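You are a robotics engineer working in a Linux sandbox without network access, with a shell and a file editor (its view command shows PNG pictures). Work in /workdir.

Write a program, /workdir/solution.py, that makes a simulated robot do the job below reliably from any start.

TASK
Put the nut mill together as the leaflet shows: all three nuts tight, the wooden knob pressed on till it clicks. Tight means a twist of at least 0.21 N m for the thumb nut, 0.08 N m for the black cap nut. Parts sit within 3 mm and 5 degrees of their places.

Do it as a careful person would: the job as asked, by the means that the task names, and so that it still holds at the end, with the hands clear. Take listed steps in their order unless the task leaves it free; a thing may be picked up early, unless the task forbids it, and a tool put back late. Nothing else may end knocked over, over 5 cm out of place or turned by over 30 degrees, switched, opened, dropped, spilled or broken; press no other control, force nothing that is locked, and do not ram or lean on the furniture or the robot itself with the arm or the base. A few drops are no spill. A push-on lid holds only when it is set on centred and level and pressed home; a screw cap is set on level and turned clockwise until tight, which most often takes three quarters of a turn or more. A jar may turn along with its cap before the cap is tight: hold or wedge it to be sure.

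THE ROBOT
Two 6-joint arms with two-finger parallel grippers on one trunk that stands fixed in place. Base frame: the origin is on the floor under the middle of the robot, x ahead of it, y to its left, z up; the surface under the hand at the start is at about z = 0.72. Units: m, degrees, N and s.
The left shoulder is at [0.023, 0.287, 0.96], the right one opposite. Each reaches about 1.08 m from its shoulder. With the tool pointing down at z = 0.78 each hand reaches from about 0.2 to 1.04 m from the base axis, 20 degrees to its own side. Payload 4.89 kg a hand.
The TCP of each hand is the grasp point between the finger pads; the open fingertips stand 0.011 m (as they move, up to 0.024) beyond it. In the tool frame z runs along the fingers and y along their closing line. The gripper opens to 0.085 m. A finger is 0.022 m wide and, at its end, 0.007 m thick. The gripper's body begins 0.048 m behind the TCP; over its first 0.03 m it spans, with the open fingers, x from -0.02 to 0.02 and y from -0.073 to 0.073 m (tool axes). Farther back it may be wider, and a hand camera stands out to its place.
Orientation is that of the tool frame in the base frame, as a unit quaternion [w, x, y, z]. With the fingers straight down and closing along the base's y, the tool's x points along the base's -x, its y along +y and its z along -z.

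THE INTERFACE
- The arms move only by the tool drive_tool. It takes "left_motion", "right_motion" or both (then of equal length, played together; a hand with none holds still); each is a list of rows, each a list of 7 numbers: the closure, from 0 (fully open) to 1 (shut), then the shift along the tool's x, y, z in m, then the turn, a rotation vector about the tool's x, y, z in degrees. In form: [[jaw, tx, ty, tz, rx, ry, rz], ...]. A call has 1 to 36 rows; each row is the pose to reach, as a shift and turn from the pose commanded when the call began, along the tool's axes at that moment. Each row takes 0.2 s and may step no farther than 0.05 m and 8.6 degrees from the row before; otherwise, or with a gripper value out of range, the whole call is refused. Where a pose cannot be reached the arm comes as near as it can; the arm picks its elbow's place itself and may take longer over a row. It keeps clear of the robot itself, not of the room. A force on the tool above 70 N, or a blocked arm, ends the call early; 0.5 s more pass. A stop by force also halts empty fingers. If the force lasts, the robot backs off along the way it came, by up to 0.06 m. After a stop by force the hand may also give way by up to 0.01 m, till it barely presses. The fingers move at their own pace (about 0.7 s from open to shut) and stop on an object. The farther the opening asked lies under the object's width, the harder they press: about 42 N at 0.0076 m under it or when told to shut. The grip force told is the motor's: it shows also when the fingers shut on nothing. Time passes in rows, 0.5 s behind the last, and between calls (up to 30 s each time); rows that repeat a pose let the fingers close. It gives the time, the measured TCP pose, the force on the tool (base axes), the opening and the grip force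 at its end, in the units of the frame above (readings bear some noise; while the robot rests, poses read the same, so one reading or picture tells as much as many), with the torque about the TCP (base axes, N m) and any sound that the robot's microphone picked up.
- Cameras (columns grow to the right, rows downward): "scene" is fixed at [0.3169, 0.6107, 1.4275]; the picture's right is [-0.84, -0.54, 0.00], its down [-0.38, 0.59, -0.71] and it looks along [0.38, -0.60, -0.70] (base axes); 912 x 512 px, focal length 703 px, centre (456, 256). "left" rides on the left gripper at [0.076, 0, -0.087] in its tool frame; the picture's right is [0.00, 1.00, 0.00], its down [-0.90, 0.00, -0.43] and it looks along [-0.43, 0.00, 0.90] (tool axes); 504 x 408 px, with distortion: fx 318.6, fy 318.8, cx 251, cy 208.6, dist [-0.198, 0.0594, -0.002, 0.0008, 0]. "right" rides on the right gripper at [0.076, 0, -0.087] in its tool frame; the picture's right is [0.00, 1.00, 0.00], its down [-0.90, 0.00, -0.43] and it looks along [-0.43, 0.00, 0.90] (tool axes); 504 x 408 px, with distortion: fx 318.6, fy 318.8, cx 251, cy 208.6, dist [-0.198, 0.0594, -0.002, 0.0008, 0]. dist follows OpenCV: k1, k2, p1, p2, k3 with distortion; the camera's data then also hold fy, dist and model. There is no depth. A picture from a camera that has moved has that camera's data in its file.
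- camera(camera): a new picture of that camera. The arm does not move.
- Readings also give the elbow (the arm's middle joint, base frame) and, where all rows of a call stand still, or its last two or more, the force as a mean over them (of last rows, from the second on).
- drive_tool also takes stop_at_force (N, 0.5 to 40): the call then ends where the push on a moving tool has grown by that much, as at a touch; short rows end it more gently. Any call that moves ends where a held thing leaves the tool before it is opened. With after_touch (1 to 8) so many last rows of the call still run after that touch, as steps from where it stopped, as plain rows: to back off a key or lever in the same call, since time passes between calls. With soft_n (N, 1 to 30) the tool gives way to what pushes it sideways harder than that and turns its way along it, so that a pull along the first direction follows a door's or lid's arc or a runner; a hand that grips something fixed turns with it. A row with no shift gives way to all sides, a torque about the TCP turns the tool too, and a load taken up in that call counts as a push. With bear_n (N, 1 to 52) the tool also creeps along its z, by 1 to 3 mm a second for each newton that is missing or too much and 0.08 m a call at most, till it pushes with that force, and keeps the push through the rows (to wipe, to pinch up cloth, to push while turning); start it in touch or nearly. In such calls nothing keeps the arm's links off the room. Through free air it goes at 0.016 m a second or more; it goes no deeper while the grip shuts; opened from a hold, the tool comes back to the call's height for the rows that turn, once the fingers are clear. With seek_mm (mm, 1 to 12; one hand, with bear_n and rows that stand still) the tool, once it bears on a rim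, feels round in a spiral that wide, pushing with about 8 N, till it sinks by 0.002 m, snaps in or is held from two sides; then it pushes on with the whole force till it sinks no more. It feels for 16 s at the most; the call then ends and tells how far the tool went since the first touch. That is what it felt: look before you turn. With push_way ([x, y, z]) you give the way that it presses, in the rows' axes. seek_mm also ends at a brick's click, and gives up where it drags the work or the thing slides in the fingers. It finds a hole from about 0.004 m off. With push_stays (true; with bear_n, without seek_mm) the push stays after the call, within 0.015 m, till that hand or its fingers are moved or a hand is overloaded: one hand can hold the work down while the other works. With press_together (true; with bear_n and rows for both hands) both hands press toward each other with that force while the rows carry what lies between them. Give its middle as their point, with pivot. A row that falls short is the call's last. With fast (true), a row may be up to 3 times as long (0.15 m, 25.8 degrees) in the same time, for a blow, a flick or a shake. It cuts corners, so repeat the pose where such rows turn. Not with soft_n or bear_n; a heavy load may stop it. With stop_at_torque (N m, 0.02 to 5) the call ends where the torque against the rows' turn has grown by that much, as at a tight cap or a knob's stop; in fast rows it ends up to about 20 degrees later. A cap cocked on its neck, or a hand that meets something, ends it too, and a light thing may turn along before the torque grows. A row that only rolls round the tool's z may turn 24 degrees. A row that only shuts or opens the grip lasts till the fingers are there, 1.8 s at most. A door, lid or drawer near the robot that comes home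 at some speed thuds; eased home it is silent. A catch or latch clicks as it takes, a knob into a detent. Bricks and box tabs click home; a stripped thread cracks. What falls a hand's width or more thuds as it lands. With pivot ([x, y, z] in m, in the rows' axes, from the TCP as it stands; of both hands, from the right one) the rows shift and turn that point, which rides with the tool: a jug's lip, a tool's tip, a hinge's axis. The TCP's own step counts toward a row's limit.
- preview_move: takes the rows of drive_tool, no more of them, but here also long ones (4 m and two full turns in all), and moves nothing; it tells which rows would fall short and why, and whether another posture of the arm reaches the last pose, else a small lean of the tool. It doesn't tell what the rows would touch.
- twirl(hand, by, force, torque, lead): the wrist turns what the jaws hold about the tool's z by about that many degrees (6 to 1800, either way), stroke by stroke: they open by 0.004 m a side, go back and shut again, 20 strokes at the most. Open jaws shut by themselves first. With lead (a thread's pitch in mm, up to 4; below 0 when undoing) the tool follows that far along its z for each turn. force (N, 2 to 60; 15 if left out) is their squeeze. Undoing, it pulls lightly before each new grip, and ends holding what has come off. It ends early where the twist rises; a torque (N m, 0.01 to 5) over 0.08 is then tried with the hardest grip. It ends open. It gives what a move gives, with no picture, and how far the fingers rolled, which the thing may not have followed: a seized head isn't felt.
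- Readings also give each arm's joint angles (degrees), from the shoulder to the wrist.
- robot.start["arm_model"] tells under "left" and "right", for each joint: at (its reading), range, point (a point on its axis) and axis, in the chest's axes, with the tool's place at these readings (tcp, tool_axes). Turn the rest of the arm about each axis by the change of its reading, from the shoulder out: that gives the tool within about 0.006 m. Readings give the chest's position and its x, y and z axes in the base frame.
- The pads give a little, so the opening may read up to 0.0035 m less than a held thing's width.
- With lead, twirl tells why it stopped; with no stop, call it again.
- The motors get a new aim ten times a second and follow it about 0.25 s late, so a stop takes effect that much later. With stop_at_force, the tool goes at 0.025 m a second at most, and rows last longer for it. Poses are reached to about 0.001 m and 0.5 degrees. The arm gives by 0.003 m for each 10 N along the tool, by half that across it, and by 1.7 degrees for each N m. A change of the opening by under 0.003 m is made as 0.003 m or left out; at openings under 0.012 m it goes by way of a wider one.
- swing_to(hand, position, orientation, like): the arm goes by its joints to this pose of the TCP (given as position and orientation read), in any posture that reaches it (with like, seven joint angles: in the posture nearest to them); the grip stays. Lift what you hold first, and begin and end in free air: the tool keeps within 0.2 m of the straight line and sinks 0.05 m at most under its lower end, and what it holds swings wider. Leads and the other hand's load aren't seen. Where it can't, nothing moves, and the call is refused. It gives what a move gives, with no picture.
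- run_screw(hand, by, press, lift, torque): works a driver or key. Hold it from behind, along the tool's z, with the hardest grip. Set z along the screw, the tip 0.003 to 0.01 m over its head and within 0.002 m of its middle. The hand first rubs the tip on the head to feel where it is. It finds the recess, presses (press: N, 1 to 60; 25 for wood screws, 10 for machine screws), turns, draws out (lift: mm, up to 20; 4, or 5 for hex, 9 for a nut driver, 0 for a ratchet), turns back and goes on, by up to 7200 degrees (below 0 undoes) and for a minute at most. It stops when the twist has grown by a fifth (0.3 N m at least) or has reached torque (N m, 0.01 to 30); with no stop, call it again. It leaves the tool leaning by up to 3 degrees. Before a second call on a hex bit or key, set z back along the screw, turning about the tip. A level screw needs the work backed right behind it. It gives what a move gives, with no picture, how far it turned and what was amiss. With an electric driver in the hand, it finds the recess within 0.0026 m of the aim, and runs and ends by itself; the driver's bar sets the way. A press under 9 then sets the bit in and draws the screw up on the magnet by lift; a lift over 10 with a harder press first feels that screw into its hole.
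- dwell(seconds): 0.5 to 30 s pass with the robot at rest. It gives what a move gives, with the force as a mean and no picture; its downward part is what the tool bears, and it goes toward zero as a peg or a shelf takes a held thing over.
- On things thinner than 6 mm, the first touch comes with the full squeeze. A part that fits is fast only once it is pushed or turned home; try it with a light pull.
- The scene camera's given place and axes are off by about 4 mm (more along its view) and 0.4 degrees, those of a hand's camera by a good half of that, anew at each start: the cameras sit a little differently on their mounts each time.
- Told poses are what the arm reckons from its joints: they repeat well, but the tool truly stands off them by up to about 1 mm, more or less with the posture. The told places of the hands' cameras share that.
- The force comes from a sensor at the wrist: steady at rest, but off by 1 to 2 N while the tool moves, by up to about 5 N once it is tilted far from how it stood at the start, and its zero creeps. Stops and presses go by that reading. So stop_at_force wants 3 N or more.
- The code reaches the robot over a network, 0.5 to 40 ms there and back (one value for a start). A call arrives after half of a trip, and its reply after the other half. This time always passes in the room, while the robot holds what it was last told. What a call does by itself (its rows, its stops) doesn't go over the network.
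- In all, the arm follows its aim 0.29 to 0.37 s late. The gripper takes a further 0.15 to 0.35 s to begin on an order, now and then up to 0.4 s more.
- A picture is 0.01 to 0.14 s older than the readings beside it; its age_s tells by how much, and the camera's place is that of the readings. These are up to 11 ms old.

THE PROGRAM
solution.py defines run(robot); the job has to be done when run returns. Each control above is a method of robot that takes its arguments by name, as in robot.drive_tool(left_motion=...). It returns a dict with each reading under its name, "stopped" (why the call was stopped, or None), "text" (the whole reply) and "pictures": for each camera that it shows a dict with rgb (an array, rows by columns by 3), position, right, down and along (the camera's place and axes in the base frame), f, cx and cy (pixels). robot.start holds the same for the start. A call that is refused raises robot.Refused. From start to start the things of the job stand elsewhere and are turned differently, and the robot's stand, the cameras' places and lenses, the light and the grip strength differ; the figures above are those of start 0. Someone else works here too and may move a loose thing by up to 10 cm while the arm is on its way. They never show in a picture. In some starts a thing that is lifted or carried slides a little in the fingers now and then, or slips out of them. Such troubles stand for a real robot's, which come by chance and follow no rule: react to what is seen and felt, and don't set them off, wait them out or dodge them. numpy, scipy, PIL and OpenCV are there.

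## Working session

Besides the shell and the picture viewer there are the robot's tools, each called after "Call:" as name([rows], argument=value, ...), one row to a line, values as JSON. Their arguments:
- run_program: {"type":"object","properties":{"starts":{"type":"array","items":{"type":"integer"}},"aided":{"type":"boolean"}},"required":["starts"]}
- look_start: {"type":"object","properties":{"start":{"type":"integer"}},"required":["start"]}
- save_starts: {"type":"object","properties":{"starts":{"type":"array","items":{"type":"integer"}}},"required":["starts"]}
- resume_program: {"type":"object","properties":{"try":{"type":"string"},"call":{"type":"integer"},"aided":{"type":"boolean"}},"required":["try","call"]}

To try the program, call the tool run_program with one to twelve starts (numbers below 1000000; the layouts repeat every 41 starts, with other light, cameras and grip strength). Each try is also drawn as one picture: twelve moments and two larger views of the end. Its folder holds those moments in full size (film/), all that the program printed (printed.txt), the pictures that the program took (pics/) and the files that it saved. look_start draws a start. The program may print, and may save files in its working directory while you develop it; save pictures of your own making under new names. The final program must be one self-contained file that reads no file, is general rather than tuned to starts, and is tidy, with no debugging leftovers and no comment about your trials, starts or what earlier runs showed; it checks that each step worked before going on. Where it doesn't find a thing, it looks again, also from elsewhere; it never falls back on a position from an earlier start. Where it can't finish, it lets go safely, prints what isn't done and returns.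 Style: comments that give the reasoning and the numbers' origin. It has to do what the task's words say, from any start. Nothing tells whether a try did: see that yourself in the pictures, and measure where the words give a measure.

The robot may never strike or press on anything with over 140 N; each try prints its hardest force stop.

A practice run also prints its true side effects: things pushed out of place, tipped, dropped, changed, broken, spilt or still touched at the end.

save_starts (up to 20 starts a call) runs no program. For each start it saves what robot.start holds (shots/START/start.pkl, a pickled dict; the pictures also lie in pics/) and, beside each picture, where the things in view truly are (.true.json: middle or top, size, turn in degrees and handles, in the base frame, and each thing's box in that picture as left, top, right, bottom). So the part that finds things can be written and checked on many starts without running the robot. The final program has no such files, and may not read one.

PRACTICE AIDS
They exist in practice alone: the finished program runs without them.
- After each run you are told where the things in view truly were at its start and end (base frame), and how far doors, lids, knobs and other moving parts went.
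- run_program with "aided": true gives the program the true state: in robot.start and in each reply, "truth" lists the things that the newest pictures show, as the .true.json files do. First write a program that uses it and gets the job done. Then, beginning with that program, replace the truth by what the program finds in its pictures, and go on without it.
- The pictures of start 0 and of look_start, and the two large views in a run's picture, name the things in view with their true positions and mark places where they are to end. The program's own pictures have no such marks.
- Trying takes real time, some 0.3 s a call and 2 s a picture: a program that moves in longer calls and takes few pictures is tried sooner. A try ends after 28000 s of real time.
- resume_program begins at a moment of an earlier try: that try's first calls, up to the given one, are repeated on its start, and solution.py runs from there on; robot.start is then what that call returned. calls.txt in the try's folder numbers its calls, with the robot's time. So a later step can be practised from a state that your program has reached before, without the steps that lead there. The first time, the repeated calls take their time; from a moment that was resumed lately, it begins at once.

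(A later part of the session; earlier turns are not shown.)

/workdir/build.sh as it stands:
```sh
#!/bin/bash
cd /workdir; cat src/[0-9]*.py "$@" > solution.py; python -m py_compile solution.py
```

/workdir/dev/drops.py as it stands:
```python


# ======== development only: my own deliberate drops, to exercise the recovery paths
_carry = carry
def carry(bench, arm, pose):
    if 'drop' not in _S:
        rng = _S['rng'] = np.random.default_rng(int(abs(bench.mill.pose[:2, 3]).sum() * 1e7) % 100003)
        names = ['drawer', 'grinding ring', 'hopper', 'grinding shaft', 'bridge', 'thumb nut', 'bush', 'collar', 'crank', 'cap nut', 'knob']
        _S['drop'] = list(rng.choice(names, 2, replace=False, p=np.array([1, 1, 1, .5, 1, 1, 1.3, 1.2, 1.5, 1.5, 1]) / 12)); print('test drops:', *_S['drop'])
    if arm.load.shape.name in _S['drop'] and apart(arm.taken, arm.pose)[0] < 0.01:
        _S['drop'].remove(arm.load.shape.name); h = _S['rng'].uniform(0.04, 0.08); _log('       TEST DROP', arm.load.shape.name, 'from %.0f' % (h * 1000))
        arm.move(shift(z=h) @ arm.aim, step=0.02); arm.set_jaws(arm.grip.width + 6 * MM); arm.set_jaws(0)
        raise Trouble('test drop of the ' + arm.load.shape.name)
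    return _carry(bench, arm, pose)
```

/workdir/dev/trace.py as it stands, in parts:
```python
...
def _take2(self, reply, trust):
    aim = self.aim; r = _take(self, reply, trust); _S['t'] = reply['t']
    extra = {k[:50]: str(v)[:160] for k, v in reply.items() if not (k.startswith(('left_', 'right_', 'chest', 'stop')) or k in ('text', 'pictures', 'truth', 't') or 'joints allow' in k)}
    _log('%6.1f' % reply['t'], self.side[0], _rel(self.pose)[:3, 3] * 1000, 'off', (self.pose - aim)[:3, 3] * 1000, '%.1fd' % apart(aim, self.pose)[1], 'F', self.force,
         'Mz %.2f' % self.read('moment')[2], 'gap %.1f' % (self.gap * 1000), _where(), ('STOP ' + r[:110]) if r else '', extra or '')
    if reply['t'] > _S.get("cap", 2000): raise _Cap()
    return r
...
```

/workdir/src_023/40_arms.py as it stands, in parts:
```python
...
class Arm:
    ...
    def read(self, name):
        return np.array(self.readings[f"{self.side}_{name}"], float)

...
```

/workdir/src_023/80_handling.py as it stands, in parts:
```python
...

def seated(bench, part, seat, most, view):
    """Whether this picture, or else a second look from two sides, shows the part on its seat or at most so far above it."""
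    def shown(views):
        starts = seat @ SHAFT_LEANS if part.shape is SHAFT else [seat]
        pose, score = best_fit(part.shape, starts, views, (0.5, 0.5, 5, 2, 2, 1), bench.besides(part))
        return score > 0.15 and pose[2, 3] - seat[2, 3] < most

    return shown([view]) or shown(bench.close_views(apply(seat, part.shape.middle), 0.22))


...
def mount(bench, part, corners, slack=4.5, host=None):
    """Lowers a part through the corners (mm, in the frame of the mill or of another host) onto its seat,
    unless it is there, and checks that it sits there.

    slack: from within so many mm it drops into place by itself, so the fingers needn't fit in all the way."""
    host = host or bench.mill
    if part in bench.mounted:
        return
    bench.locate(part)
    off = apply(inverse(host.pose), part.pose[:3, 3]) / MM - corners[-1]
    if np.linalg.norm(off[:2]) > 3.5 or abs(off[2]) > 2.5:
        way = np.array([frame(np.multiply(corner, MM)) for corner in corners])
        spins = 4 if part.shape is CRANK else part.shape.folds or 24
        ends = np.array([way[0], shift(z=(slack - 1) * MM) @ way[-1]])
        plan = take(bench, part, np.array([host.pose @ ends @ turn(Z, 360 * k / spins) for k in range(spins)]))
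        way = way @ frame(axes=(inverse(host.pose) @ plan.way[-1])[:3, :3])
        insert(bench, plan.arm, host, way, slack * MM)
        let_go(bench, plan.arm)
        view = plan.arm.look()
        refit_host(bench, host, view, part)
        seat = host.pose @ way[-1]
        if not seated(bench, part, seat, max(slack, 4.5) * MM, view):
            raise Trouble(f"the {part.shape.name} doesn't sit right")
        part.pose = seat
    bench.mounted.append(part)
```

Call:
run_program(starts=[172,173,176,177,191,192,194,196,197,198,199,200], aided=true)

```text
start 172: the program ran to its end; ended at 54 s after 21 calls; force stops 0; side effects: none; picture: runs/023_start172/film.png
truly, at the start (base frame, m): mill body middle [0.756, -0.023, 0.805], turned -89.0 degrees; catch drawer middle [0.768, 0.191, 0.751], turned -82.0 degrees; grinding ring middle [0.667, 0.384, 0.74], turned 109.0 degrees; red hopper middle [0.848, 0.349, 0.754], turned -46.0 degrees; grinding shaft middle [0.707, 0.303, 0.739], turned 96.0 degrees; black bridge middle [0.843, -0.347, 0.74], turned -88.0 degrees; white bush middle [0.837, -0.242, 0.737], turned 84.0 degrees; blue collar middle [0.64, -0.46, 0.726], turned 49.0 degrees; mill crank middle [0.68, -0.337, 0.741], turned -90.0 degrees; thumb nut middle [0.737, -0.159, 0.735], turned 169.0 degrees; thumb nut middle [0.744, -0.256, 0.735], turned -3.0 degrees; black cap nut middle [0.764, -0.466, 0.735], turned -115.0 degrees; wooden knob middle [0.796, -0.157, 0.741], turned 90.0 degrees; mill parts board middle [0.769, -0.304, 0.728], turned -88.0 degrees; hopper board middle [0.756, 0.276, 0.731], turned -82.0 degrees; flour scoop middle [0.95, -0.48, 0.736], turned -86.0 degrees
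truly, at the end (base frame, m): mill body middle [0.756, -0.023, 0.805], turned -89.0 degrees; catch drawer middle [0.768, 0.191, 0.751], turned -82.0 degrees; grinding ring middle [0.667, 0.384, 0.74], turned 109.0 degrees; red hopper middle [0.848, 0.349, 0.754], turned -46.0 degrees; grinding shaft middle [0.707, 0.303, 0.739], turned 96.0 degrees; black bridge middle [0.843, -0.347, 0.74], turned -88.0 degrees; white bush middle [0.837, -0.242, 0.737], turned 84.0 degrees; blue collar middle [0.64, -0.46, 0.726], turned 49.0 degrees; mill crank middle [0.68, -0.337, 0.741], turned -90.0 degrees; thumb nut middle [0.737, -0.159, 0.735], turned 169.0 degrees; thumb nut middle [0.744, -0.256, 0.735], turned -3.0 degrees; black cap nut middle [0.764, -0.466, 0.735], turned -115.0 degrees; wooden knob middle [0.796, -0.157, 0.741], turned 90.0 degrees
truly, parts that move: kitchen scale tare button slides from 0 (shut) to 2 (open) mm: -0 at the start, -0 to -0 on the way, -0 at the end
 % t.score, t.middle * 1000, 'yaw %.0f' % heading(t.pose), next((e for e in (_err(shape, t.pose, [v]) for v in self.views) if e), '')); return t
  File "solution.py", line 866, in find
    thing = settle(shape, poses, self.views, self.known)
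  File "solution.py", line 2498, in settle
    t = _settle(shape, poses, views, known)
  File "solution.py", line 914, in settle
    best = max(best, best_of(seated(shape, poses, known), 3), key=lambda thing: thing.score)
                             ~~~~~~^^^^^^^^^^^^^^^^^^^^^
TypeError: seated() missing 2 required positional arguments: 'most' and 'view'

Not done: find the parts, drawer, grinding ring, hopper, grinding shaft, bridge, first thumb nut, second thumb nut, bush, collar, crank, cap nut, crank turned for the knob, knob, shaft centred, crank as in the leaflet
t 54

start 173: the program ran to its end; ended at 55 s after 21 calls; force stops 0; side effects: none; picture: runs/023_start173/film.png
truly, at the start (base frame, m): mill body middle [0.681, -0.122, 0.805], turned -90.0 degrees; catch drawer middle [0.769, 0.103, 0.751], turned -82.0 degrees; grinding ring middle [0.64, 0.246, 0.74], turned 0.0 degrees; red hopper middle [0.806, 0.288, 0.751], turned 178.0 degrees; grinding shaft middle [0.602, 0.089, 0.734], turned -84.0 degrees; black bridge middle [0.789, -0.435, 0.74], turned -81.0 degrees; white bush middle [0.68, -0.383, 0.737], turned 36.0 degrees; blue collar middle [0.679, -0.564, 0.732], turned 84.0 degrees; mill crank middle [0.642, -0.502, 0.744], turned -180.0 degrees; thumb nut middle [0.637, -0.256, 0.733], turned 107.0 degrees; thumb nut middle [0.752, -0.567, 0.727], turned 60.0 degrees; black cap nut middle [0.787, -0.265, 0.738], turned -103.0 degrees; wooden knob middle [0.656, -0.313, 0.742], turned -10.0 degrees; hopper board middle [0.709, 0.146, 0.731], turned -90.0 degrees; mill parts board middle [0.711, -0.402, 0.728], turned -81.0 degrees
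truly, at the end (base frame, m): mill body middle [0.681, -0.122, 0.805], turned -90.0 degrees; catch drawer middle [0.769, 0.103, 0.751], turned -82.0 degrees; grinding ring middle [0.64, 0.246, 0.74], turned 0.0 degrees; red hopper middle [0.806, 0.288, 0.751], turned 178.0 degrees; grinding shaft middle [0.602, 0.089, 0.734], turned -84.0 degrees; black bridge middle [0.789, -0.435, 0.74], turned -81.0 degrees; white bush middle [0.68, -0.383, 0.737], turned 36.0 degrees; blue collar middle [0.679, -0.564, 0.732], turned 84.0 degrees; mill crank middle [0.642, -0.502, 0.744], turned -180.0 degrees; thumb nut middle [0.637, -0.256, 0.733], turned 107.0 degrees; thumb nut middle [0.752, -0.567, 0.727], turned 60.0 degrees; black cap nut middle [0.787, -0.265, 0.738], turned -103.0 degrees; wooden knob middle [0.656, -0.313, 0.742], turned -10.0 degrees; mill parts board middle [0.711, -0.402, 0.728], turned -81.0 degrees
 % t.score, t.middle * 1000, 'yaw %.0f' % heading(t.pose), next((e for e in (_err(shape, t.pose, [v]) for v in self.views) if e), '')); return t
  File "solution.py", line 866, in find
    thing = settle(shape, poses, self.views, self.known)
  File "solution.py", line 2498, in settle
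    t = _settle(shape, poses, views, known)
  File "solution.py", line 914, in settle
    best = max(best, best_of(seated(shape, poses, known), 3), key=lambda thing: thing.score)
                             ~~~~~~^^^^^^^^^^^^^^^^^^^^^
TypeError: seated() missing 2 required positional arguments: 'most' and 'view'

Not done: find the parts, drawer, grinding ring, hopper, grinding shaft, bridge, first thumb nut, second thumb nut, bush, collar, crank, cap nut, crank turned for the knob, knob, shaft centred, crank as in the leaflet
t 55

start 176: the program ran to its end; ended at 1590 s after 824 calls; force stops 0; side effects: none; picture: runs/023_start176/film.png
truly, at the start (base frame, m): mill body middle [0.854, -0.036, 0.805], turned -85.0 degrees; catch drawer middle [0.938, 0.165, 0.751], turned -61.0 degrees; grinding ring middle [0.846, 0.39, 0.74], turned -62.0 degrees; red hopper middle [0.951, 0.327, 0.754], turned -98.0 degrees; grinding shaft middle [0.814, 0.182, 0.739], turned 6.0 degrees; black bridge middle [0.927, -0.353, 0.74], turned -90.0 degrees; white bush middle [0.883, -0.254, 0.737], turned 87.0 degrees; blue collar middle [0.741, -0.415, 0.73], turned 31.0 degrees; mill crank middle [0.842, -0.351, 0.741], turned 16.0 degrees; thumb nut middle [0.751, -0.244, 0.735], turned 75.0 degrees; thumb nut middle [0.793, -0.291, 0.735], turned -4.0 degrees; black cap nut middle [0.752, -0.35, 0.738], turned 37.0 degrees; wooden knob middle [0.992, -0.24, 0.733], turned -3.0 degrees; mill parts board middle [0.855, -0.308, 0.728], turned -90.0 degrees
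truly, at the end (base frame, m): mill body middle [0.854, -0.036, 0.805], turned -85.0 degrees; catch drawer middle [0.832, -0.038, 0.755], turned -85.0 degrees; grinding ring middle [0.853, -0.036, 0.812], turned -86.0 degrees; red hopper middle [0.854, -0.037, 0.838], turned -97.0 degrees; grinding shaft middle [0.854, -0.036, 0.851], turned 98.0 degrees; black bridge middle [0.855, -0.036, 0.87], turned -85.0 degrees; white bush middle [0.854, -0.036, 0.875], turned 125.0 degrees; blue collar middle [0.854, -0.036, 0.89], turned -59.0 degrees; mill crank middle [0.859, -0.077, 0.908], turned -83.0 degrees; thumb nut middle [0.849, 0.027, 0.881], turned 58.0 degrees; thumb nut middle [0.86, -0.099, 0.881], turned -13.0 degrees; black cap nut middle [0.854, -0.037, 0.919], turned 151.0 degrees; wooden knob middle [0.864, -0.122, 0.923], turned -38.0 degrees
truly, parts that move: kitchen scale tare button slides from 0 (shut) to 2 (open) mm: -0 at the start, -0 to -0 on the way, -0 at the end
test drops: bridge cap nut
bridge: test drop of the bridge
cap nut: test drop of the cap nut
The nut mill is put together.
t 1590

start 177: the program ran to its end; ended at 55 s after 21 calls; force stops 0; side effects: none; picture: runs/023_start177/film.png
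truly, at the start (base frame, m): mill body middle [0.79, -0.126, 0.805], turned -90.0 degrees; catch drawer middle [0.777, 0.068, 0.751], turned -82.0 degrees; grinding ring middle [0.904, 0.076, 0.74], turned -178.0 degrees; red hopper middle [0.848, 0.287, 0.754], turned -92.0 degrees; grinding shaft middle [0.823, 0.162, 0.739], turned 102.0 degrees; black bridge middle [0.88, -0.437, 0.74], turned -83.0 degrees; white bush middle [0.826, -0.296, 0.737], turned 31.0 degrees; blue collar middle [0.9, -0.546, 0.731], turned -21.0 degrees; mill crank middle [0.817, -0.476, 0.749], turned -72.0 degrees; thumb nut middle [0.78, -0.372, 0.735], turned -57.0 degrees; thumb nut middle [0.694, -0.424, 0.732], turned 18.0 degrees; black cap nut middle [0.703, -0.522, 0.735], turned 72.0 degrees; wooden knob middle [0.707, -0.28, 0.742], turned -13.0 degrees; hopper board middle [0.805, 0.154, 0.731], turned -88.0 degrees; mill parts board middle [0.804, -0.4, 0.728], turned -83.0 degrees
truly, at the end (base frame, m): mill body middle [0.79, -0.126, 0.805], turned -90.0 degrees; catch drawer middle [0.777, 0.068, 0.751], turned -82.0 degrees; grinding ring middle [0.904, 0.076, 0.74], turned -178.0 degrees; red hopper middle [0.848, 0.287, 0.754], turned -92.0 degrees; grinding shaft middle [0.823, 0.162, 0.739], turned 102.0 degrees; black bridge middle [0.88, -0.437, 0.74], turned -83.0 degrees; white bush middle [0.826, -0.296, 0.737], turned 31.0 degrees; blue collar middle [0.9, -0.546, 0.731], turned -21.0 degrees; mill crank middle [0.817, -0.476, 0.749], turned -72.0 degrees; thumb nut middle [0.78, -0.372, 0.735], turned -57.0 degrees; thumb nut middle [0.694, -0.424, 0.732], turned 18.0 degrees; black cap nut middle [0.703, -0.522, 0.735], turned 72.0 degrees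; wooden knob middle [0.707, -0.28, 0.742], turned -13.0 degrees
 % t.score, t.middle * 1000, 'yaw %.0f' % heading(t.pose), next((e for e in (_err(shape, t.pose, [v]) for v in self.views) if e), '')); return t
  File "solution.py", line 866, in find
    thing = settle(shape, poses, self.views, self.known)
  File "solution.py", line 2498, in settle
    t = _settle(shape, poses, views, known)
  File "solution.py", line 914, in settle
    best = max(best, best_of(seated(shape, poses, known), 3), key=lambda thing: thing.score)
                             ~~~~~~^^^^^^^^^^^^^^^^^^^^^
TypeError: seated() missing 2 required positional arguments: 'most' and 'view'

Not done: find the parts, drawer, grinding ring, hopper, grinding shaft, bridge, first thumb nut, second thumb nut, bush, collar, crank, cap nut, crank turned for the knob, knob, shaft centred, crank as in the leaflet
t 54

start 191: the program ran to its end; ended at 56 s after 21 calls; force stops 0; side effects: none; picture: runs/023_start191/film.png
truly, at the start (base frame, m): mill body middle [0.725, -0.183, 0.805], turned -90.0 degrees; catch drawer middle [0.773, -0.001, 0.751], turned 3.0 degrees; grinding ring middle [0.631, 0.242, 0.74], turned 79.0 degrees; red hopper middle [0.762, 0.235, 0.754], turned -15.0 degrees; grinding shaft middle [0.638, 0.177, 0.735], turned 79.0 degrees; black bridge middle [0.797, -0.505, 0.74], turned -89.0 degrees; white bush middle [0.737, -0.318, 0.737], turned -1.0 degrees; blue collar middle [0.612, -0.452, 0.731], turned -149.0 degrees; mill crank middle [0.726, -0.562, 0.748], turned -94.0 degrees; thumb nut middle [0.673, -0.378, 0.735], turned 114.0 degrees; thumb nut middle [0.734, -0.413, 0.735], turned -33.0 degrees; black cap nut middle [0.609, -0.355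, 0.736], turned -82.0 degrees; wooden knob middle [0.638, -0.588, 0.742], turned 31.0 degrees; hopper board middle [0.707, 0.097, 0.731], turned -96.0 degrees; mill parts board middle [0.724, -0.461, 0.728], turned -89.0 degrees; small zip bag middle [0.882, -0.369, 0.722]
truly, at the end (base frame, m): mill body middle [0.725, -0.183, 0.805], turned -90.0 degrees; catch drawer middle [0.773, -0.001, 0.751], turned 3.0 degrees; grinding ring middle [0.631, 0.242, 0.74], turned 79.0 degrees; red hopper middle [0.762, 0.235, 0.754], turned -15.0 degrees; grinding shaft middle [0.638, 0.177, 0.735], turned 79.0 degrees; black bridge middle [0.797, -0.505, 0.74], turned -89.0 degrees; white bush middle [0.737, -0.318, 0.737], turned -1.0 degrees; blue collar middle [0.612, -0.452, 0.731], turned -149.0 degrees; mill crank middle [0.726, -0.562, 0.748], turned -94.0 degrees; thumb nut middle [0.673, -0.378, 0.735], turned 114.0 degrees; thumb nut middle [0.734, -0.413, 0.735], turned -33.0 degrees; black cap nut middle [0.609, -0.355, 0.736], turned -82.0 degrees; wooden knob middle [0.638, -0.588, 0.742], turned 31.0 degrees; mill parts board middle [0.724, -0.461, 0.728], turned -89.0 degrees
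truly, parts that move: kitchen scale tare button slides from 0 (shut) to 2 (open) mm: -0 at the start, -0 to -0 on the way, -0 at the end
 % t.score, t.middle * 1000, 'yaw %.0f' % heading(t.pose), next((e for e in (_err(shape, t.pose, [v]) for v in self.views) if e), '')); return t
  File "solution.py", line 866, in find
    thing = settle(shape, poses, self.views, self.known)
  File "solution.py", line 2498, in settle
    t = _settle(shape, poses, views, known)
  File "solution.py", line 914, in settle
    best = max(best, best_of(seated(shape, poses, known), 3), key=lambda thing: thing.score)
                             ~~~~~~^^^^^^^^^^^^^^^^^^^^^
TypeError: seated() missing 2 required positional arguments: 'most' and 'view'

Not done: find the parts, drawer, grinding ring, hopper, grinding shaft, bridge, first thumb nut, second thumb nut, bush, collar, crank, cap nut, crank turned for the knob, knob, shaft centred, crank as in the leaflet
t 56

start 192: the program ran to its end; ended at 62 s after 21 calls; force stops 0; side effects: none; picture: runs/023_start192/film.png
truly, at the start (base frame, m): mill body middle [0.792, -0.08, 0.805], turned -89.0 degrees; catch drawer middle [0.728, 0.126, 0.751], turned 10.0 degrees; grinding ring middle [0.645, 0.295, 0.739], turned -130.0 degrees; red hopper middle [0.784, 0.328, 0.754], turned 85.0 degrees; grinding shaft middle [0.835, 0.234, 0.739], turned 12.0 degrees; black bridge middle [0.848, -0.394, 0.74], turned -88.0 degrees; white bush middle [0.781, -0.302, 0.737], turned -154.0 degrees; blue collar middle [0.74, -0.469, 0.734], turned 167.0 degrees; mill crank middle [0.667, -0.516, 0.737], turned -52.0 degrees; thumb nut middle [0.711, -0.209, 0.735], turned -171.0 degrees; thumb nut middle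 [0.679, -0.293, 0.735], turned -7.0 degrees; black cap nut middle [0.713, -0.36, 0.738], turned -176.0 degrees; wooden knob middle [0.877, -0.226, 0.739], turned -43.0 degrees; hopper board middle [0.751, 0.187, 0.731], turned -92.0 degrees; mill parts board middle [0.774, -0.352, 0.728], turned -88.0 degrees; small zip bag middle [0.932, -0.269, 0.722]
truly, at the end (base frame, m): mill body middle [0.792, -0.08, 0.805], turned -89.0 degrees; catch drawer middle [0.728, 0.126, 0.751], turned 10.0 degrees; grinding ring middle [0.645, 0.295, 0.739], turned -130.0 degrees; red hopper middle [0.784, 0.328, 0.754], turned 85.0 degrees; grinding shaft middle [0.835, 0.234, 0.739], turned 12.0 degrees; black bridge middle [0.848, -0.394, 0.74], turned -88.0 degrees; white bush middle [0.781, -0.302, 0.737], turned -154.0 degrees; blue collar middle [0.74, -0.469, 0.734], turned 167.0 degrees; mill crank middle [0.667, -0.516, 0.737], turned -52.0 degrees; thumb nut middle [0.711, -0.209, 0.735], turned -171.0 degrees; thumb nut middle [0.679, -0.293, 0.735], turned -7.0 degrees; black cap nut middle [0.713, -0.36, 0.738], turned -176.0 degrees; wooden knob middle [0.877, -0.226, 0.739], turned -43.0 degrees
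truly, parts that move: kitchen scale tare button slides from 0 (shut) to 2 (open) mm: -0 at the start, -0 to -0 on the way, -0 at the end
 % t.score, t.middle * 1000, 'yaw %.0f' % heading(t.pose), next((e for e in (_err(shape, t.pose, [v]) for v in self.views) if e), '')); return t
  File "solution.py", line 866, in find
    thing = settle(shape, poses, self.views, self.known)
  File "solution.py", line 2498, in settle
    t = _settle(shape, poses, views, known)
  File "solution.py", line 914, in settle
    best = max(best, best_of(seated(shape, poses, known), 3), key=lambda thing: thing.score)
                             ~~~~~~^^^^^^^^^^^^^^^^^^^^^
TypeError: seated() missing 2 required positional arguments: 'most' and 'view'

Not done: find the parts, drawer, grinding ring, hopper, grinding shaft, bridge, first thumb nut, second thumb nut, bush, collar, crank, cap nut, crank turned for the knob, knob, shaft centred, crank as in the leaflet
t 62

start 194: the program ran to its end; ended at 53 s after 21 calls; force stops 0; side effects: none; picture: runs/023_start194/film.png
truly, at the start (base frame, m): mill body middle [0.777, -0.075, 0.805], turned -92.0 degrees; catch drawer middle [0.867, 0.172, 0.751], turned -144.0 degrees; grinding ring middle [0.729, 0.333, 0.74], turned 44.0 degrees; red hopper middle [0.851, 0.354, 0.752], turned 90.0 degrees; grinding shaft middle [0.745, 0.243, 0.738], turned -66.0 degrees; black bridge middle [0.888, -0.41, 0.74], turned -79.0 degrees; white bush middle [0.691, -0.307, 0.737], turned -125.0 degrees; blue collar middle [0.837, -0.356, 0.734], turned -77.0 degrees; mill crank middle [0.804, -0.493, 0.745], turned -82.0 degrees; thumb nut middle [0.887, -0.513, 0.735], turned -91.0 degrees; thumb nut middle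 [0.792, -0.235, 0.735], turned -50.0 degrees; black cap nut middle [0.851, -0.236, 0.738], turned 65.0 degrees; wooden knob middle [0.782, -0.329, 0.742], turned 143.0 degrees; hopper board middle [0.813, 0.196, 0.731], turned -93.0 degrees; mill parts board middle [0.809, -0.379, 0.728], turned -79.0 degrees
truly, at the end (base frame, m): mill body middle [0.777, -0.075, 0.805], turned -92.0 degrees; catch drawer middle [0.867, 0.172, 0.751], turned -144.0 degrees; grinding ring middle [0.729, 0.333, 0.74], turned 44.0 degrees; red hopper middle [0.851, 0.354, 0.752], turned 90.0 degrees; grinding shaft middle [0.745, 0.243, 0.738], turned -66.0 degrees; black bridge middle [0.888, -0.41, 0.74], turned -79.0 degrees; white bush middle [0.691, -0.307, 0.737], turned -125.0 degrees; blue collar middle [0.837, -0.356, 0.734], turned -77.0 degrees; mill crank middle [0.804, -0.493, 0.745], turned -82.0 degrees; thumb nut middle [0.887, -0.513, 0.735], turned -91.0 degrees; thumb nut middle [0.792, -0.235, 0.735], turned -50.0 degrees; black cap nut middle [0.851, -0.236, 0.738], turned 65.0 degrees; wooden knob middle [0.782, -0.329, 0.742], turned 143.0 degrees
 % t.score, t.middle * 1000, 'yaw %.0f' % heading(t.pose), next((e for e in (_err(shape, t.pose, [v]) for v in self.views) if e), '')); return t
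  File "solution.py", line 866, in find
    thing = settle(shape, poses, self.views, self.known)
  File "solution.py", line 2498, in settle
    t = _settle(shape, poses, views, known)
  File "solution.py", line 914, in settle
    best = max(best, best_of(seated(shape, poses, known), 3), key=lambda thing: thing.score)
                             ~~~~~~^^^^^^^^^^^^^^^^^^^^^
TypeError: seated() missing 2 required positional arguments: 'most' and 'view'

Not done: find the parts, drawer, grinding ring, hopper, grinding shaft, bridge, first thumb nut, second thumb nut, bush, collar, crank, cap nut, crank turned for the knob, knob, shaft centred, crank as in the leaflet
t 53

start 196: the program ran to its end; ended at 55 s after 21 calls; force stops 0; side effects: none; picture: runs/023_start196/film.png
truly, at the start (base frame, m): mill body middle [0.736, -0.141, 0.805], turned -89.0 degrees; catch drawer middle [0.762, 0.058, 0.751], turned 88.0 degrees; grinding ring middle [0.632, 0.177, 0.74], turned 95.0 degrees; red hopper middle [0.771, 0.272, 0.754], turned 36.0 degrees; grinding shaft middle [0.586, -0.009, 0.726], turned 83.0 degrees; black bridge middle [0.777, -0.458, 0.74], turned -86.0 degrees; white bush middle [0.703, -0.46, 0.737], turned -105.0 degrees; blue collar middle [0.636, -0.376, 0.734], turned 149.0 degrees; mill crank middle [0.693, -0.566, 0.741], turned 93.0 degrees; thumb nut middle [0.606, -0.424, 0.735], turned 14.0 degrees; thumb nut middle [0.724, -0.298, 0.735], turned -150.0 degrees; black cap nut middle [0.703, -0.388, 0.738], turned 170.0 degrees; wooden knob middle [0.786, -0.281, 0.742], turned -42.0 degrees; hopper board middle [0.694, 0.157, 0.731], turned -87.0 degrees; mill parts board middle [0.702, -0.419, 0.728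], turned -86.0 degrees; small zip bag middle [0.885, -0.098, 0.722]
truly, at the end (base frame, m): mill body middle [0.736, -0.141, 0.805], turned -89.0 degrees; catch drawer middle [0.762, 0.058, 0.751], turned 88.0 degrees; grinding ring middle [0.632, 0.177, 0.74], turned 95.0 degrees; red hopper middle [0.771, 0.272, 0.754], turned 36.0 degrees; grinding shaft middle [0.586, -0.009, 0.726], turned 83.0 degrees; black bridge middle [0.777, -0.458, 0.74], turned -86.0 degrees; white bush middle [0.703, -0.46, 0.737], turned -105.0 degrees; blue collar middle [0.636, -0.376, 0.734], turned 149.0 degrees; mill crank middle [0.693, -0.566, 0.741], turned 93.0 degrees; thumb nut middle [0.606, -0.424, 0.735], turned 14.0 degrees; thumb nut middle [0.724, -0.298, 0.735], turned -150.0 degrees; black cap nut middle [0.703, -0.388, 0.738], turned 170.0 degrees; wooden knob middle [0.786, -0.281, 0.742], turned -42.0 degrees; mill parts board middle [0.702, -0.419, 0.728], turned -86.0 degrees
truly, parts that move: kitchen scale tare button slides from 0 (shut) to 2 (open) mm: -0 at the start, -0 to -0 on the way, -0 at the end
 % t.score, t.middle * 1000, 'yaw %.0f' % heading(t.pose), next((e for e in (_err(shape, t.pose, [v]) for v in self.views) if e), '')); return t
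  File "solution.py", line 866, in find
    thing = settle(shape, poses, self.views, self.known)
  File "solution.py", line 2498, in settle
    t = _settle(shape, poses, views, known)
  File "solution.py", line 914, in settle
    best = max(best, best_of(seated(shape, poses, known), 3), key=lambda thing: thing.score)
                             ~~~~~~^^^^^^^^^^^^^^^^^^^^^
TypeError: seated() missing 2 required positional arguments: 'most' and 'view'

Not done: find the parts, drawer, grinding ring, hopper, grinding shaft, bridge, first thumb nut, second thumb nut, bush, collar, crank, cap nut, crank turned for the knob, knob, shaft centred, crank as in the leaflet
t 55

start 197: the program ran to its end; ended at 55 s after 21 calls; force stops 0; side effects: none; picture: runs/023_start197/film.png
truly, at the start (base frame, m): mill body middle [0.74, -0.04, 0.805], turned -89.0 degrees; catch drawer middle [0.732, 0.161, 0.751], turned -4.0 degrees; grinding ring middle [0.686, 0.332, 0.74], turned -3.0 degrees; red hopper middle [0.829, 0.327, 0.754], turned 153.0 degrees; grinding shaft middle [0.855, 0.111, 0.736], turned 73.0 degrees; black bridge middle [0.856, -0.376, 0.74], turned -87.0 degrees; white bush middle [0.801, -0.198, 0.737], turned -148.0 degrees; blue collar middle [0.724, -0.391, 0.734], turned 140.0 degrees; mill crank middle [0.789, -0.376, 0.749], turned -87.0 degrees; thumb nut middle [0.709, -0.23, 0.735], turned -87.0 degrees; thumb nut middle [0.768, -0.289, 0.735], turned -71.0 degrees; black cap nut middle [0.766, -0.467, 0.738], turned 13.0 degrees; wooden knob middle [0.703, -0.459, 0.742], turned -97.0 degrees; hopper board middle [0.749, 0.228, 0.731], turned -93.0 degrees; mill parts board middle [0.781, -0.336, 0.728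], turned -87.0 degrees; clear tub middle [1.0, 0.289, 0.747], turned -90.0 degrees
truly, at the end (base frame, m): mill body middle [0.74, -0.04, 0.805], turned -89.0 degrees; catch drawer middle [0.732, 0.161, 0.751], turned -4.0 degrees; grinding ring middle [0.686, 0.332, 0.74], turned -3.0 degrees; red hopper middle [0.829, 0.327, 0.754], turned 153.0 degrees; grinding shaft middle [0.855, 0.111, 0.736], turned 73.0 degrees; black bridge middle [0.856, -0.376, 0.74], turned -87.0 degrees; white bush middle [0.801, -0.198, 0.737], turned -148.0 degrees; blue collar middle [0.724, -0.391, 0.734], turned 140.0 degrees; mill crank middle [0.789, -0.376, 0.749], turned -87.0 degrees; thumb nut middle [0.709, -0.23, 0.735], turned -87.0 degrees; thumb nut middle [0.768, -0.289, 0.735], turned -71.0 degrees; black cap nut middle [0.766, -0.467, 0.738], turned 13.0 degrees; wooden knob middle [0.703, -0.459, 0.742], turned -97.0 degrees
truly, parts that move: kitchen scale tare button slides from 0 (shut) to 2 (open) mm: -0 at the start, -0 to -0 on the way, -0 at the end
 % t.score, t.middle * 1000, 'yaw %.0f' % heading(t.pose), next((e for e in (_err(shape, t.pose, [v]) for v in self.views) if e), '')); return t
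  File "solution.py", line 866, in find
    thing = settle(shape, poses, self.views, self.known)
  File "solution.py", line 2498, in settle
    t = _settle(shape, poses, views, known)
  File "solution.py", line 914, in settle
    best = max(best, best_of(seated(shape, poses, known), 3), key=lambda thing: thing.score)
                             ~~~~~~^^^^^^^^^^^^^^^^^^^^^
TypeError: seated() missing 2 required positional arguments: 'most' and 'view'

Not done: find the parts, drawer, grinding ring, hopper, grinding shaft, bridge, first thumb nut, second thumb nut, bush, collar, crank, cap nut, crank turned for the knob, knob, shaft centred, crank as in the leaflet
t 55

start 198: the program ran to its end; ended at 55 s after 21 calls; force stops 0; side effects: none; picture: runs/023_start198/film.png
truly, at the start (base frame, m): mill body middle [0.662, -0.049, 0.805], turned -92.0 degrees; catch drawer middle [0.628, 0.141, 0.751], turned 175.0 degrees; grinding ring middle [0.542, 0.352, 0.737], turned -139.0 degrees; red hopper middle [0.669, 0.293, 0.754], turned 82.0 degrees; grinding shaft middle [0.762, 0.089, 0.736], turned -28.0 degrees; black bridge middle [0.719, -0.397, 0.74], turned -87.0 degrees; white bush middle [0.661, -0.294, 0.737], turned 144.0 degrees; blue collar middle [0.547, -0.483, 0.734], turned 52.0 degrees; mill crank middle [0.633, -0.481, 0.745], turned 86.0 degrees; thumb nut middle [0.589, -0.212, 0.735], turned 75.0 degrees; thumb nut middle [0.598, -0.267, 0.735], turned 99.0 degrees; black cap nut middle [0.566, -0.384, 0.738], turned -57.0 degrees; wooden knob middle [0.7, -0.216, 0.742], turned -112.0 degrees; hopper board middle [0.653, 0.226, 0.731], turned -92.0 degrees; mill parts board middle [0.645, -0.355, 0.728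], turned -87.0 degrees; small zip bag middle [0.832, -0.268, 0.722]
truly, at the end (base frame, m): mill body middle [0.662, -0.049, 0.805], turned -92.0 degrees; catch drawer middle [0.628, 0.141, 0.751], turned 175.0 degrees; grinding ring middle [0.542, 0.352, 0.737], turned -139.0 degrees; red hopper middle [0.669, 0.293, 0.754], turned 82.0 degrees; grinding shaft middle [0.762, 0.089, 0.736], turned -28.0 degrees; black bridge middle [0.719, -0.397, 0.74], turned -87.0 degrees; white bush middle [0.661, -0.294, 0.737], turned 144.0 degrees; blue collar middle [0.547, -0.483, 0.734], turned 52.0 degrees; mill crank middle [0.633, -0.481, 0.745], turned 86.0 degrees; thumb nut middle [0.589, -0.212, 0.735], turned 75.0 degrees; thumb nut middle [0.598, -0.267, 0.735], turned 99.0 degrees; black cap nut middle [0.566, -0.384, 0.738], turned -57.0 degrees; wooden knob middle [0.7, -0.216, 0.742], turned -112.0 degrees; mill parts board middle [0.645, -0.355, 0.728], turned -87.0 degrees; hopper board middle [0.653, 0.226, 0.731], turned -92.0 degrees
truly, parts that move: kitchen scale tare button slides from 0 (shut) to 2 (open) mm: -0 at the start, -0 to -0 on the way, -0 at the end
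 % t.score, t.middle * 1000, 'yaw %.0f' % heading(t.pose), next((e for e in (_err(shape, t.pose, [v]) for v in self.views) if e), '')); return t
  File "solution.py", line 866, in find
    thing = settle(shape, poses, self.views, self.known)
  File "solution.py", line 2498, in settle
    t = _settle(shape, poses, views, known)
  File "solution.py", line 914, in settle
    best = max(best, best_of(seated(shape, poses, known), 3), key=lambda thing: thing.score)
                             ~~~~~~^^^^^^^^^^^^^^^^^^^^^
TypeError: seated() missing 2 required positional arguments: 'most' and 'view'

Not done: find the parts, drawer, grinding ring, hopper, grinding shaft, bridge, first thumb nut, second thumb nut, bush, collar, crank, cap nut, crank turned for the knob, knob, shaft centred, crank as in the leaflet
t 55

start 199: the program ran to its end; ended at 54 s after 21 calls; force stops 0; side effects: none; picture: runs/023_start199/film.png
truly, at the start (base frame, m): mill body middle [0.825, -0.033, 0.805], turned -90.0 degrees; catch drawer middle [0.892, 0.161, 0.751], turned 102.0 degrees; grinding ring middle [0.707, 0.137, 0.74], turned -49.0 degrees; red hopper middle [0.917, 0.311, 0.754], turned -6.0 degrees; grinding shaft middle [0.733, 0.267, 0.739], turned -1.0 degrees; black bridge middle [0.886, -0.369, 0.74], turned -87.0 degrees; white bush middle [0.852, -0.239, 0.737], turned 4.0 degrees; blue collar middle [0.775, -0.444, 0.734], turned 149.0 degrees; mill crank middle [0.727, -0.37, 0.741], turned -180.0 degrees; thumb nut middle [0.715, -0.248, 0.735], turned 16.0 degrees; thumb nut middle [0.78, -0.269, 0.735], turned 140.0 degrees; black cap nut middle [0.705, -0.453, 0.736], turned 13.0 degrees; wooden knob middle [0.731, -0.126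, 0.734], turned -104.0 degrees; hopper board middle [0.814, 0.245, 0.731], turned -94.0 degrees
truly, at the end (base frame, m): mill body middle [0.825, -0.033, 0.805], turned -90.0 degrees; catch drawer middle [0.892, 0.161, 0.751], turned 102.0 degrees; grinding ring middle [0.707, 0.137, 0.74], turned -49.0 degrees; red hopper middle [0.917, 0.311, 0.754], turned -6.0 degrees; grinding shaft middle [0.733, 0.267, 0.739], turned -1.0 degrees; black bridge middle [0.886, -0.369, 0.74], turned -87.0 degrees; white bush middle [0.852, -0.239, 0.737], turned 4.0 degrees; blue collar middle [0.775, -0.444, 0.734], turned 149.0 degrees; mill crank middle [0.727, -0.37, 0.741], turned -180.0 degrees; thumb nut middle [0.715, -0.248, 0.735], turned 16.0 degrees; thumb nut middle [0.78, -0.269, 0.735], turned 140.0 degrees; black cap nut middle [0.705, -0.453, 0.736], turned 13.0 degrees; wooden knob middle [0.731, -0.126, 0.734], turned -104.0 degrees
truly, parts that move: kitchen scale tare button slides from 0 (shut) to 2 (open) mm: -0 at the start, -0 to -0 on the way, -0 at the end
 % t.score, t.middle * 1000, 'yaw %.0f' % heading(t.pose), next((e for e in (_err(shape, t.pose, [v]) for v in self.views) if e), '')); return t
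  File "solution.py", line 866, in find
    thing = settle(shape, poses, self.views, self.known)
  File "solution.py", line 2498, in settle
    t = _settle(shape, poses, views, known)
  File "solution.py", line 914, in settle
    best = max(best, best_of(seated(shape, poses, known), 3), key=lambda thing: thing.score)
                             ~~~~~~^^^^^^^^^^^^^^^^^^^^^
TypeError: seated() missing 2 required positional arguments: 'most' and 'view'

Not done: find the parts, drawer, grinding ring, hopper, grinding shaft, bridge, first thumb nut, second thumb nut, bush, collar, crank, cap nut, crank turned for the knob, knob, shaft centred, crank as in the leaflet
t 54

start 200: the program ran to its end; ended at 53 s after 21 calls; force stops 0; side effects: none; picture: runs/023_start200/film.png
truly, at the start (base frame, m): mill body middle [0.708, -0.095, 0.805], turned -92.0 degrees; catch drawer middle [0.843, 0.136, 0.751], turned -21.0 degrees; grinding ring middle [0.671, 0.322, 0.74], turned 122.0 degrees; red hopper middle [0.79, 0.35, 0.753], turned -89.0 degrees; grinding shaft middle [0.704, 0.196, 0.739], turned 122.0 degrees; black bridge middle [0.822, -0.404, 0.74], turned -88.0 degrees; white bush middle [0.804, -0.266, 0.737], turned -77.0 degrees; blue collar middle [0.778, -0.51, 0.734], turned 165.0 degrees; mill crank middle [0.755, -0.402, 0.749], turned -88.0 degrees; thumb nut middle [0.651, -0.302, 0.735], turned -102.0 degrees; thumb nut middle [0.679, -0.45, 0.735], turned 42.0 degrees; black cap nut middle [0.677, -0.51, 0.738], turned -155.0 degrees; wooden knob middle [0.703, -0.254, 0.742], turned -166.0 degrees; hopper board middle [0.749, 0.192, 0.731], turned -89.0 degrees; mill parts board middle [0.748, -0.361, 0.728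], turned -88.0 degrees; clear tub middle [1.001, 0.239, 0.747], turned -90.0 degrees
truly, at the end (base frame, m): mill body middle [0.708, -0.095, 0.805], turned -92.0 degrees; catch drawer middle [0.843, 0.136, 0.751], turned -21.0 degrees; grinding ring middle [0.671, 0.322, 0.74], turned 122.0 degrees; red hopper middle [0.79, 0.35, 0.753], turned -89.0 degrees; grinding shaft middle [0.704, 0.196, 0.739], turned 122.0 degrees; black bridge middle [0.822, -0.404, 0.74], turned -88.0 degrees; white bush middle [0.804, -0.266, 0.737], turned -77.0 degrees; blue collar middle [0.778, -0.51, 0.734], turned 165.0 degrees; mill crank middle [0.755, -0.402, 0.749], turned -88.0 degrees; thumb nut middle [0.651, -0.302, 0.735], turned -102.0 degrees; thumb nut middle [0.679, -0.45, 0.735], turned 42.0 degrees; black cap nut middle [0.677, -0.51, 0.738], turned -155.0 degrees; wooden knob middle [0.703, -0.254, 0.742], turned -166.0 degrees; mill parts board middle [0.748, -0.361, 0.728], turned -88.0 degrees
 % t.score, t.middle * 1000, 'yaw %.0f' % heading(t.pose), next((e for e in (_err(shape, t.pose, [v]) for v in self.views) if e), '')); return t
  File "solution.py", line 866, in find
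    thing = settle(shape, poses, self.views, self.known)
  File "solution.py", line 2498, in settle
    t = _settle(shape, poses, views, known)
  File "solution.py", line 914, in settle
    best = max(best, best_of(seated(shape, poses, known), 3), key=lambda thing: thing.score)
                             ~~~~~~^^^^^^^^^^^^^^^^^^^^^
TypeError: seated() missing 2 required positional arguments: 'most' and 'view'

Not done: find the parts, drawer, grinding ring, hopper, grinding shaft, bridge, first thumb nut, second thumb nut, bush, collar, crank, cap nut, crank turned for the knob, knob, shaft centred, crank as in the leaflet
t 54
```

```bash
cd /workdir && sed -i 's/def seated(bench, part, seat, most, view)/def sits(bench, part, seat, most, view)/; s/not seated(bench/not sits(bench/' src/80_handling.py src/90_job.py && grep -n "seated\|sits(" src/*.py | cut -c1-150
cat > lint.py <<'EOF'
"""Duplicate top-level names, unused or undefined globals, wrong argument counts, long lines."""
import ast,glob,collections,builtins,inspect,re
src=''.join(open(f).read() for f in sorted(glob.glob('/workdir/src/[0-9]*.py'))); T=ast.parse(src)
names=[]
for n in T.body:
    if isinstance(n,(ast.FunctionDef,ast.ClassDef)): names.append(n.name)
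    elif isinstance(n,ast.Assign): names+=[x.id for t in n.targets for x in ast.walk(t) if isinstance(x,ast.Name)]
print('dups',[k for k,c in collections.Counter(names).items() if c>1])
used=collections.Counter(x.id for x in ast.walk(T) if isinstance(x,ast.Name) and isinstance(x.ctx,ast.Load))
print('unused',[k for k in names if not used[k] and k!='run'])
attrs={x.attr for x in ast.walk(T) if isinstance(x,ast.Attribute) and isinstance(x.ctx,ast.Load)}
print('unused methods',[f.name for c in T.body if isinstance(c,ast.ClassDef) for f in c.body if isinstance(f,ast.FunctionDef) and f.name not in attrs and f.name[0]!='_'])
G={}; exec(src,G)
for f in [n for n in ast.walk(T) if isinstance(n,ast.FunctionDef)]:
    pass
def scope(f):
    return {x.id for x in ast.walk(f) if isinstance(x,ast.Name) and isinstance(x.ctx,ast.Store)}|{a.arg for a in ast.walk(f) if isinstance(a,ast.arg)}|{x.name for x in ast.walk(f) if isinstance(x,(ast.FunctionDef,ast.ExceptHandler)) and x is not f}
for top in [f for n in T.body for f in (n.body if isinstance(n,ast.ClassDef) else [n]) if isinstance(f,ast.FunctionDef)]:
    L=scope(top)
    for x in ast.walk(top):
        if isinstance(x,ast.Name) and x.id not in L and x.id not in G and not hasattr(builtins,x.id): print('undefined',x.id,top.name)
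        if isinstance(x,ast.Call) and isinstance(x.func,ast.Name) and not any(isinstance(a,ast.Starred) for a in x.args) and all(k.arg for k in x.keywords):
            if x.func.id in L and x.func.id in G: print('shadowed call',x.func.id,top.name)
            elif x.func.id in G and x.func.id in names:
                try: inspect.signature(G[x.func.id]).bind(*x.args,**{k.arg:0 for k in x.keywords})
                except TypeError as e: print('call',x.func.id,top.name,e)
                except ValueError: pass
print('long',[(i+1,len(l)) for i,l in enumerate(src.split('\n')) if len(l)>135])
EOF
python lint.py; grep -n "=====\|TROUBLE" runs/023_start176/trace.txt | cut -c1-120; ./tl.sh 176 drawer 190 | tail -32
```

```text
src/35_search.py:183:def seated(shape, poses, known):
src/35_search.py:211:        best = max(best, best_of(seated(shape, poses, known), 3), key=lambda thing: thing.score)
src/80_handling.py:340:def sits(bench, part, seat, most, view):
src/80_handling.py:377:        if not sits(bench, part, seat, max(slack, 4.5) * MM, view):
src/90_job.py:205:    if not sits(bench, nut, nut.pose, 4 * MM, spanner.arm.look()):  # it began 7 mm or more above its seat
dups []
unused []
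unused methods []
long [(1521, 136)]
1:===== find the parts
57:===== drawer
96:===== grinding ring
139:===== hopper
165:===== grinding shaft
212:===== bridge
237:TROUBLE test drop of the bridge fit_bridge/mount/insert/carry
289:===== first thumb nut
384:===== second thumb nut
487:===== bush
520:===== collar
547:===== crank
583:===== cap nut
603:TROUBLE test drop of the cap nut fit_cap/mount/insert/carry
970:===== crank turned for the knob
1008:===== knob
1055:===== shaft centred
1069:===== crank as in the leaflet
===== drawer
 119.1 l [-173.1 18.9 157.4] off [0. 0.5 -0.2] 0.4d F [-0.8 -4.4 -0.3] Mz 0.37 gap 85.2 insert_drawer/locate/look_closely/close_views/look_at 
 122.2 l [-232.5 118.3 177.1] off [0.5 0.1 -0.3] 0.2d F [-0.8 -0.4 0.2] Mz 0.04 gap 85.2 insert_drawer/locate/look_closely/close_views/look_at 
 settle drawer [17, 18] score 0.52 [-193.2 101.5 30.8] ERR [0.6 -0.3 -0.3] tilt 0/0
 PLAN drawer left cost 1.9/1.3 width 8 lean 0 -> 0 grip [22. -58.2 59.5]
 130.4 l [-155.3 71.8 127.5] off [-0.4 -0.3 -0.] 0.0d F [-0.3 0. -0.1] Mz 0.03 gap 19.9 insert_drawer/pick/go 
 fit drawer pick [19] score 0.57 moved [0.1 -0.3 0.] 0.0d ERR [0.7 -0.6 -0.3] tilt 0/0
 133.6 l [-155.1 71.7 67.5] off [-0.5 -0.3 -0.] 0.0d F [-0.4 -0.1 0.7] Mz 0.02 gap 19.9 insert_drawer/pick/close_in 
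 135.0 l [-155.1 71.8 67.5] off [-0.4 -0.3 -0.] 0.0d F [-0.6 -0.3 1.3] Mz 0.02 gap 7.9 insert_drawer/pick/set_jaws 
 load drawer 20 score 0.50 moved [0. -0.1 0.2] ERR [0.7 -0.7 -0.5] tilt 1/0
 143.7 l [19. -181.1 116.8] off [-0. 0.6 0.7] 0.3d F [-0.5 0.1 0.] Mz 0.02 gap 7.9 insert_drawer/insert/carry/carry/go 
 144.5 l [22.4 -177.9 96.5] off [0. 0.1 -0.7] 0.3d F [-0.5 0.1 -0.2] Mz 0.02 gap 7.9 insert_drawer/insert/carry/carry/go 
 reload drawer 21 score 0.47/0.48 moved [0.4 -0.1 -0.4] 0.8d ERR [0.3 0.1 0.2] tilt 4/4
 fit mill body refit_mill [21] score 0.41 moved [0.8 -0.2 -0.] 0.4d ERR [0.7 -0.5 -0.5] tilt 0/0
 152.9 l [22. -107. 71.1] off [-0.7 0.4 0.4] 0.1d F [-1.2 -0.3 0.9] Mz -0.01 gap 7.9 insert_drawer/insert/slide 
 154.1 l [22. -107. 71.] off [-0.7 0.4 0.3] 0.2d F [-0.5 -0.2 0.5] Mz 0.00 gap 20.4 insert_drawer/let_go/set_jaws 
 155.6 l [22.3 -106.4 131.] off [0.4 -0.2 0.2] 0.1d F [-0.4 0.1 0.5] Mz 0.02 gap 20.4 insert_drawer/let_go/back_off 
 158.0 l [25.5 -166.8 156.7] off [-0.1 -0.2 0.4] 0.2d F [-0.4 -2.3 0.6] Mz 0.11 gap 20.4 find_drawer/look_at 
 159.8 l [25.5 -166.8 156.8] off [-0. -0.1 0.3] 0.1d F [-0.1 -2.5 0.7] Mz 0.14 gap 85.2 find_drawer/look_at/set_jaws 
 fit mill body refit_mill [22] score 0.56 moved [-0.8 -0.1 -0.1] 0.3d ERR [-0.1 -0.7 -0.6] tilt 0/0
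 best drawer find_drawer [22] score 0.48 moved [-40.3 -2.9 -0.1] 0.5d ERR [1. -0.5 -2.2] tilt 0/0
 167.3 l [-2.3 -147.9 109.2] off [0. 1. -0.] 0.2d F [-0.7 -1.4 0.2] Mz 0.06 gap 34.0 push_drawer/go_to_easiest 
 170.3 l [-1.3 -133. 50.8] off [-0.4 0.2 -0.5] 0.2d F [-0.8 -1.2 0.5] Mz 0.06 gap 34.0 push_drawer/close_in 
 171.7 l [-1.4 -132.9 50.8] off [-0.4 0.3 -0.5] 0.2d F [-0.9 -0.6 0.6] Mz 0.08 gap 21.6 push_drawer/set_jaws 
 175.6 l [0.3 -91.2 51.3] off [-1.4 -0.4 -1.] 0.2d F [-5.2 -1.9 -1.] Mz 0.16 gap 21.6 push_drawer 
 177.4 l [0.2 -91.2 51.3] off [-1.4 -0.3 -1.] 0.3d F [-0.8 -1.7 -0.3] Mz 0.08 gap 34.3 push_drawer/set_jaws 
 178.9 l [0.2 -105.5 109.9] off [0.4 -0.1 0.1] 0.1d F [-0.3 -1.2 0.2] Mz 0.06 gap 34.3 push_drawer/back_off 
 181.3 l [-5.5 -153.6 138.2] off [0.4 -0.3 0.5] 0.2d F [-1.2 -4.7 -1.1] Mz 0.58 gap 34.3 find_drawer/look_at 
 182.9 l [-5.7 -153.6 138.1] off [0.1 0. 0.1] 0.1d F [-1.1 -4.5 -0.8] Mz 0.57 gap 85.2 find_drawer/look_at/set_jaws 
 fit mill body refit_mill [23] score 0.53 moved [-0. 0.2 -0.1] 0.0d ERR [-0.1 -0.4 -0.7] tilt 0/0
 best drawer find_drawer [23] score 0.41 moved [1.1 -0.2 -0.] 0.1d ERR [1.3 0.4 -2.3] tilt 0/0
 drawer cpu 11 rss 305 mounts 
```

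```bash
cd /workdir && sed -i 's/_S.get("cap", 2000)/_S.get("cap", 1800)/' dev/trace.py && python - <<'EOF'
s=open('/workdir/build.sh').read()
if 'lint' not in s: open('/workdir/build.sh','w').write(s.rstrip('\n')+'; python lint.py\n')
EOF
./build.sh dev/trace.py dev/drops.py && rm -rf src_023 src_024 && cp -r src src_024; cat t55.py | head -30; grep -n "def " dev/trace.py dev/drops.py | awk -F'def ' '{print $2}' | cut -d'(' -f1 | tr '\n' ' '
```

```text
dups []
unused []
unused methods []
long [(1521, 136)]
"""regression of survey search + close looks on the logs of full runs"""
from vl import *
def terr(shape,th,Es):
    c=[t for e in Es for t in e['truth'] if t['name']==NAMES.get(shape.name,shape.name)]
    if not c: return None,None
    t=min(c,key=lambda t:np.linalg.norm(th.middle-t['centre'])); tilt=angle_between(th.axis,Z); dt=abs(tilt-t['tilt'])
    if shape in (COLLAR,BRIDGE): dt=min(dt,abs(180-tilt-t['tilt']))
    return np.linalg.norm(th.middle-t['centre'])*1000,dt
def survey(r,E):
    S=[e for e in E if 'survey' in e['where']]; T=things(E[len(S)]); G={}
    for side in ('right','left'):
        B,_,parts=KITS[side]; O=[e for e in S if e['side']==side and 'overview' in e['where']][-6:]
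        last=[e for e in E if e['side']==side and 'survey' not in e['where']]
        if not last or not O or not [t for t in T if t.shape is B]: continue
        g=G[side]=np.ones(3); vs=[view(e,last[0]['mount'],g) for e in O]; balance(g,vs); board=[t for t in T if t.shape is B][0]
        if 'c' in MODE: continue
        search=Search(vs,board.middle[:2]-(0.2,0.22),board.middle[:2]+(0.17,0.22),[T[0],board])
        for p in parts:
            c=time.process_time(); th=search.find(p,[board.pose@SOCKET] if p is SHAFT else []); search.known.append(th); d,dt=terr(p,th,O)
            print(r[-8:],'far',p.name.split()[-1],'%.2f'%th.score,'%.1f %.0f'%(d,dt) if d is not None else 'nan nan','%.1fs'%(time.process_time()-c),flush=True)
    return G
def close(r,E,G):
    for k,e in enumerate(E[:-1]):
        if e['where'].endswith('look_closely/close_views/look_at') and E[k+1]['where']==e['where'] and E[k-1]['where']!=e['where']:
            b=bench_at(e); vs=[view(x,None,G[x['side']]) for x in E[k:k+2]]
            miss=lambda t:sum(np.linalg.norm(v.pixels(t.middle)-v.centre) for v in vs)
            part=min(b.things[1:],key=miss); b.close_views=lambda *a:vs
            c=time.process_time(); th=b.look_closely(part,b.besides(part)); d,dt=terr(part.shape,th,E[k:k+2])
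            print(r[-8:],'close%d'%k,part.shape.name.split()[-1],'%.2f'%th.score,'%.1f %.0f'%(d,dt) if d is not None else 'nan nan','%.1fs'%(time.process_time()-c),flush=True)
if __name__=='__main__':
_where _log _rel _p6 _take2 _look _err fit best_fit fit_load refit_load settle _find2 pick _stroke2 _trouble2 run persist carry 
```

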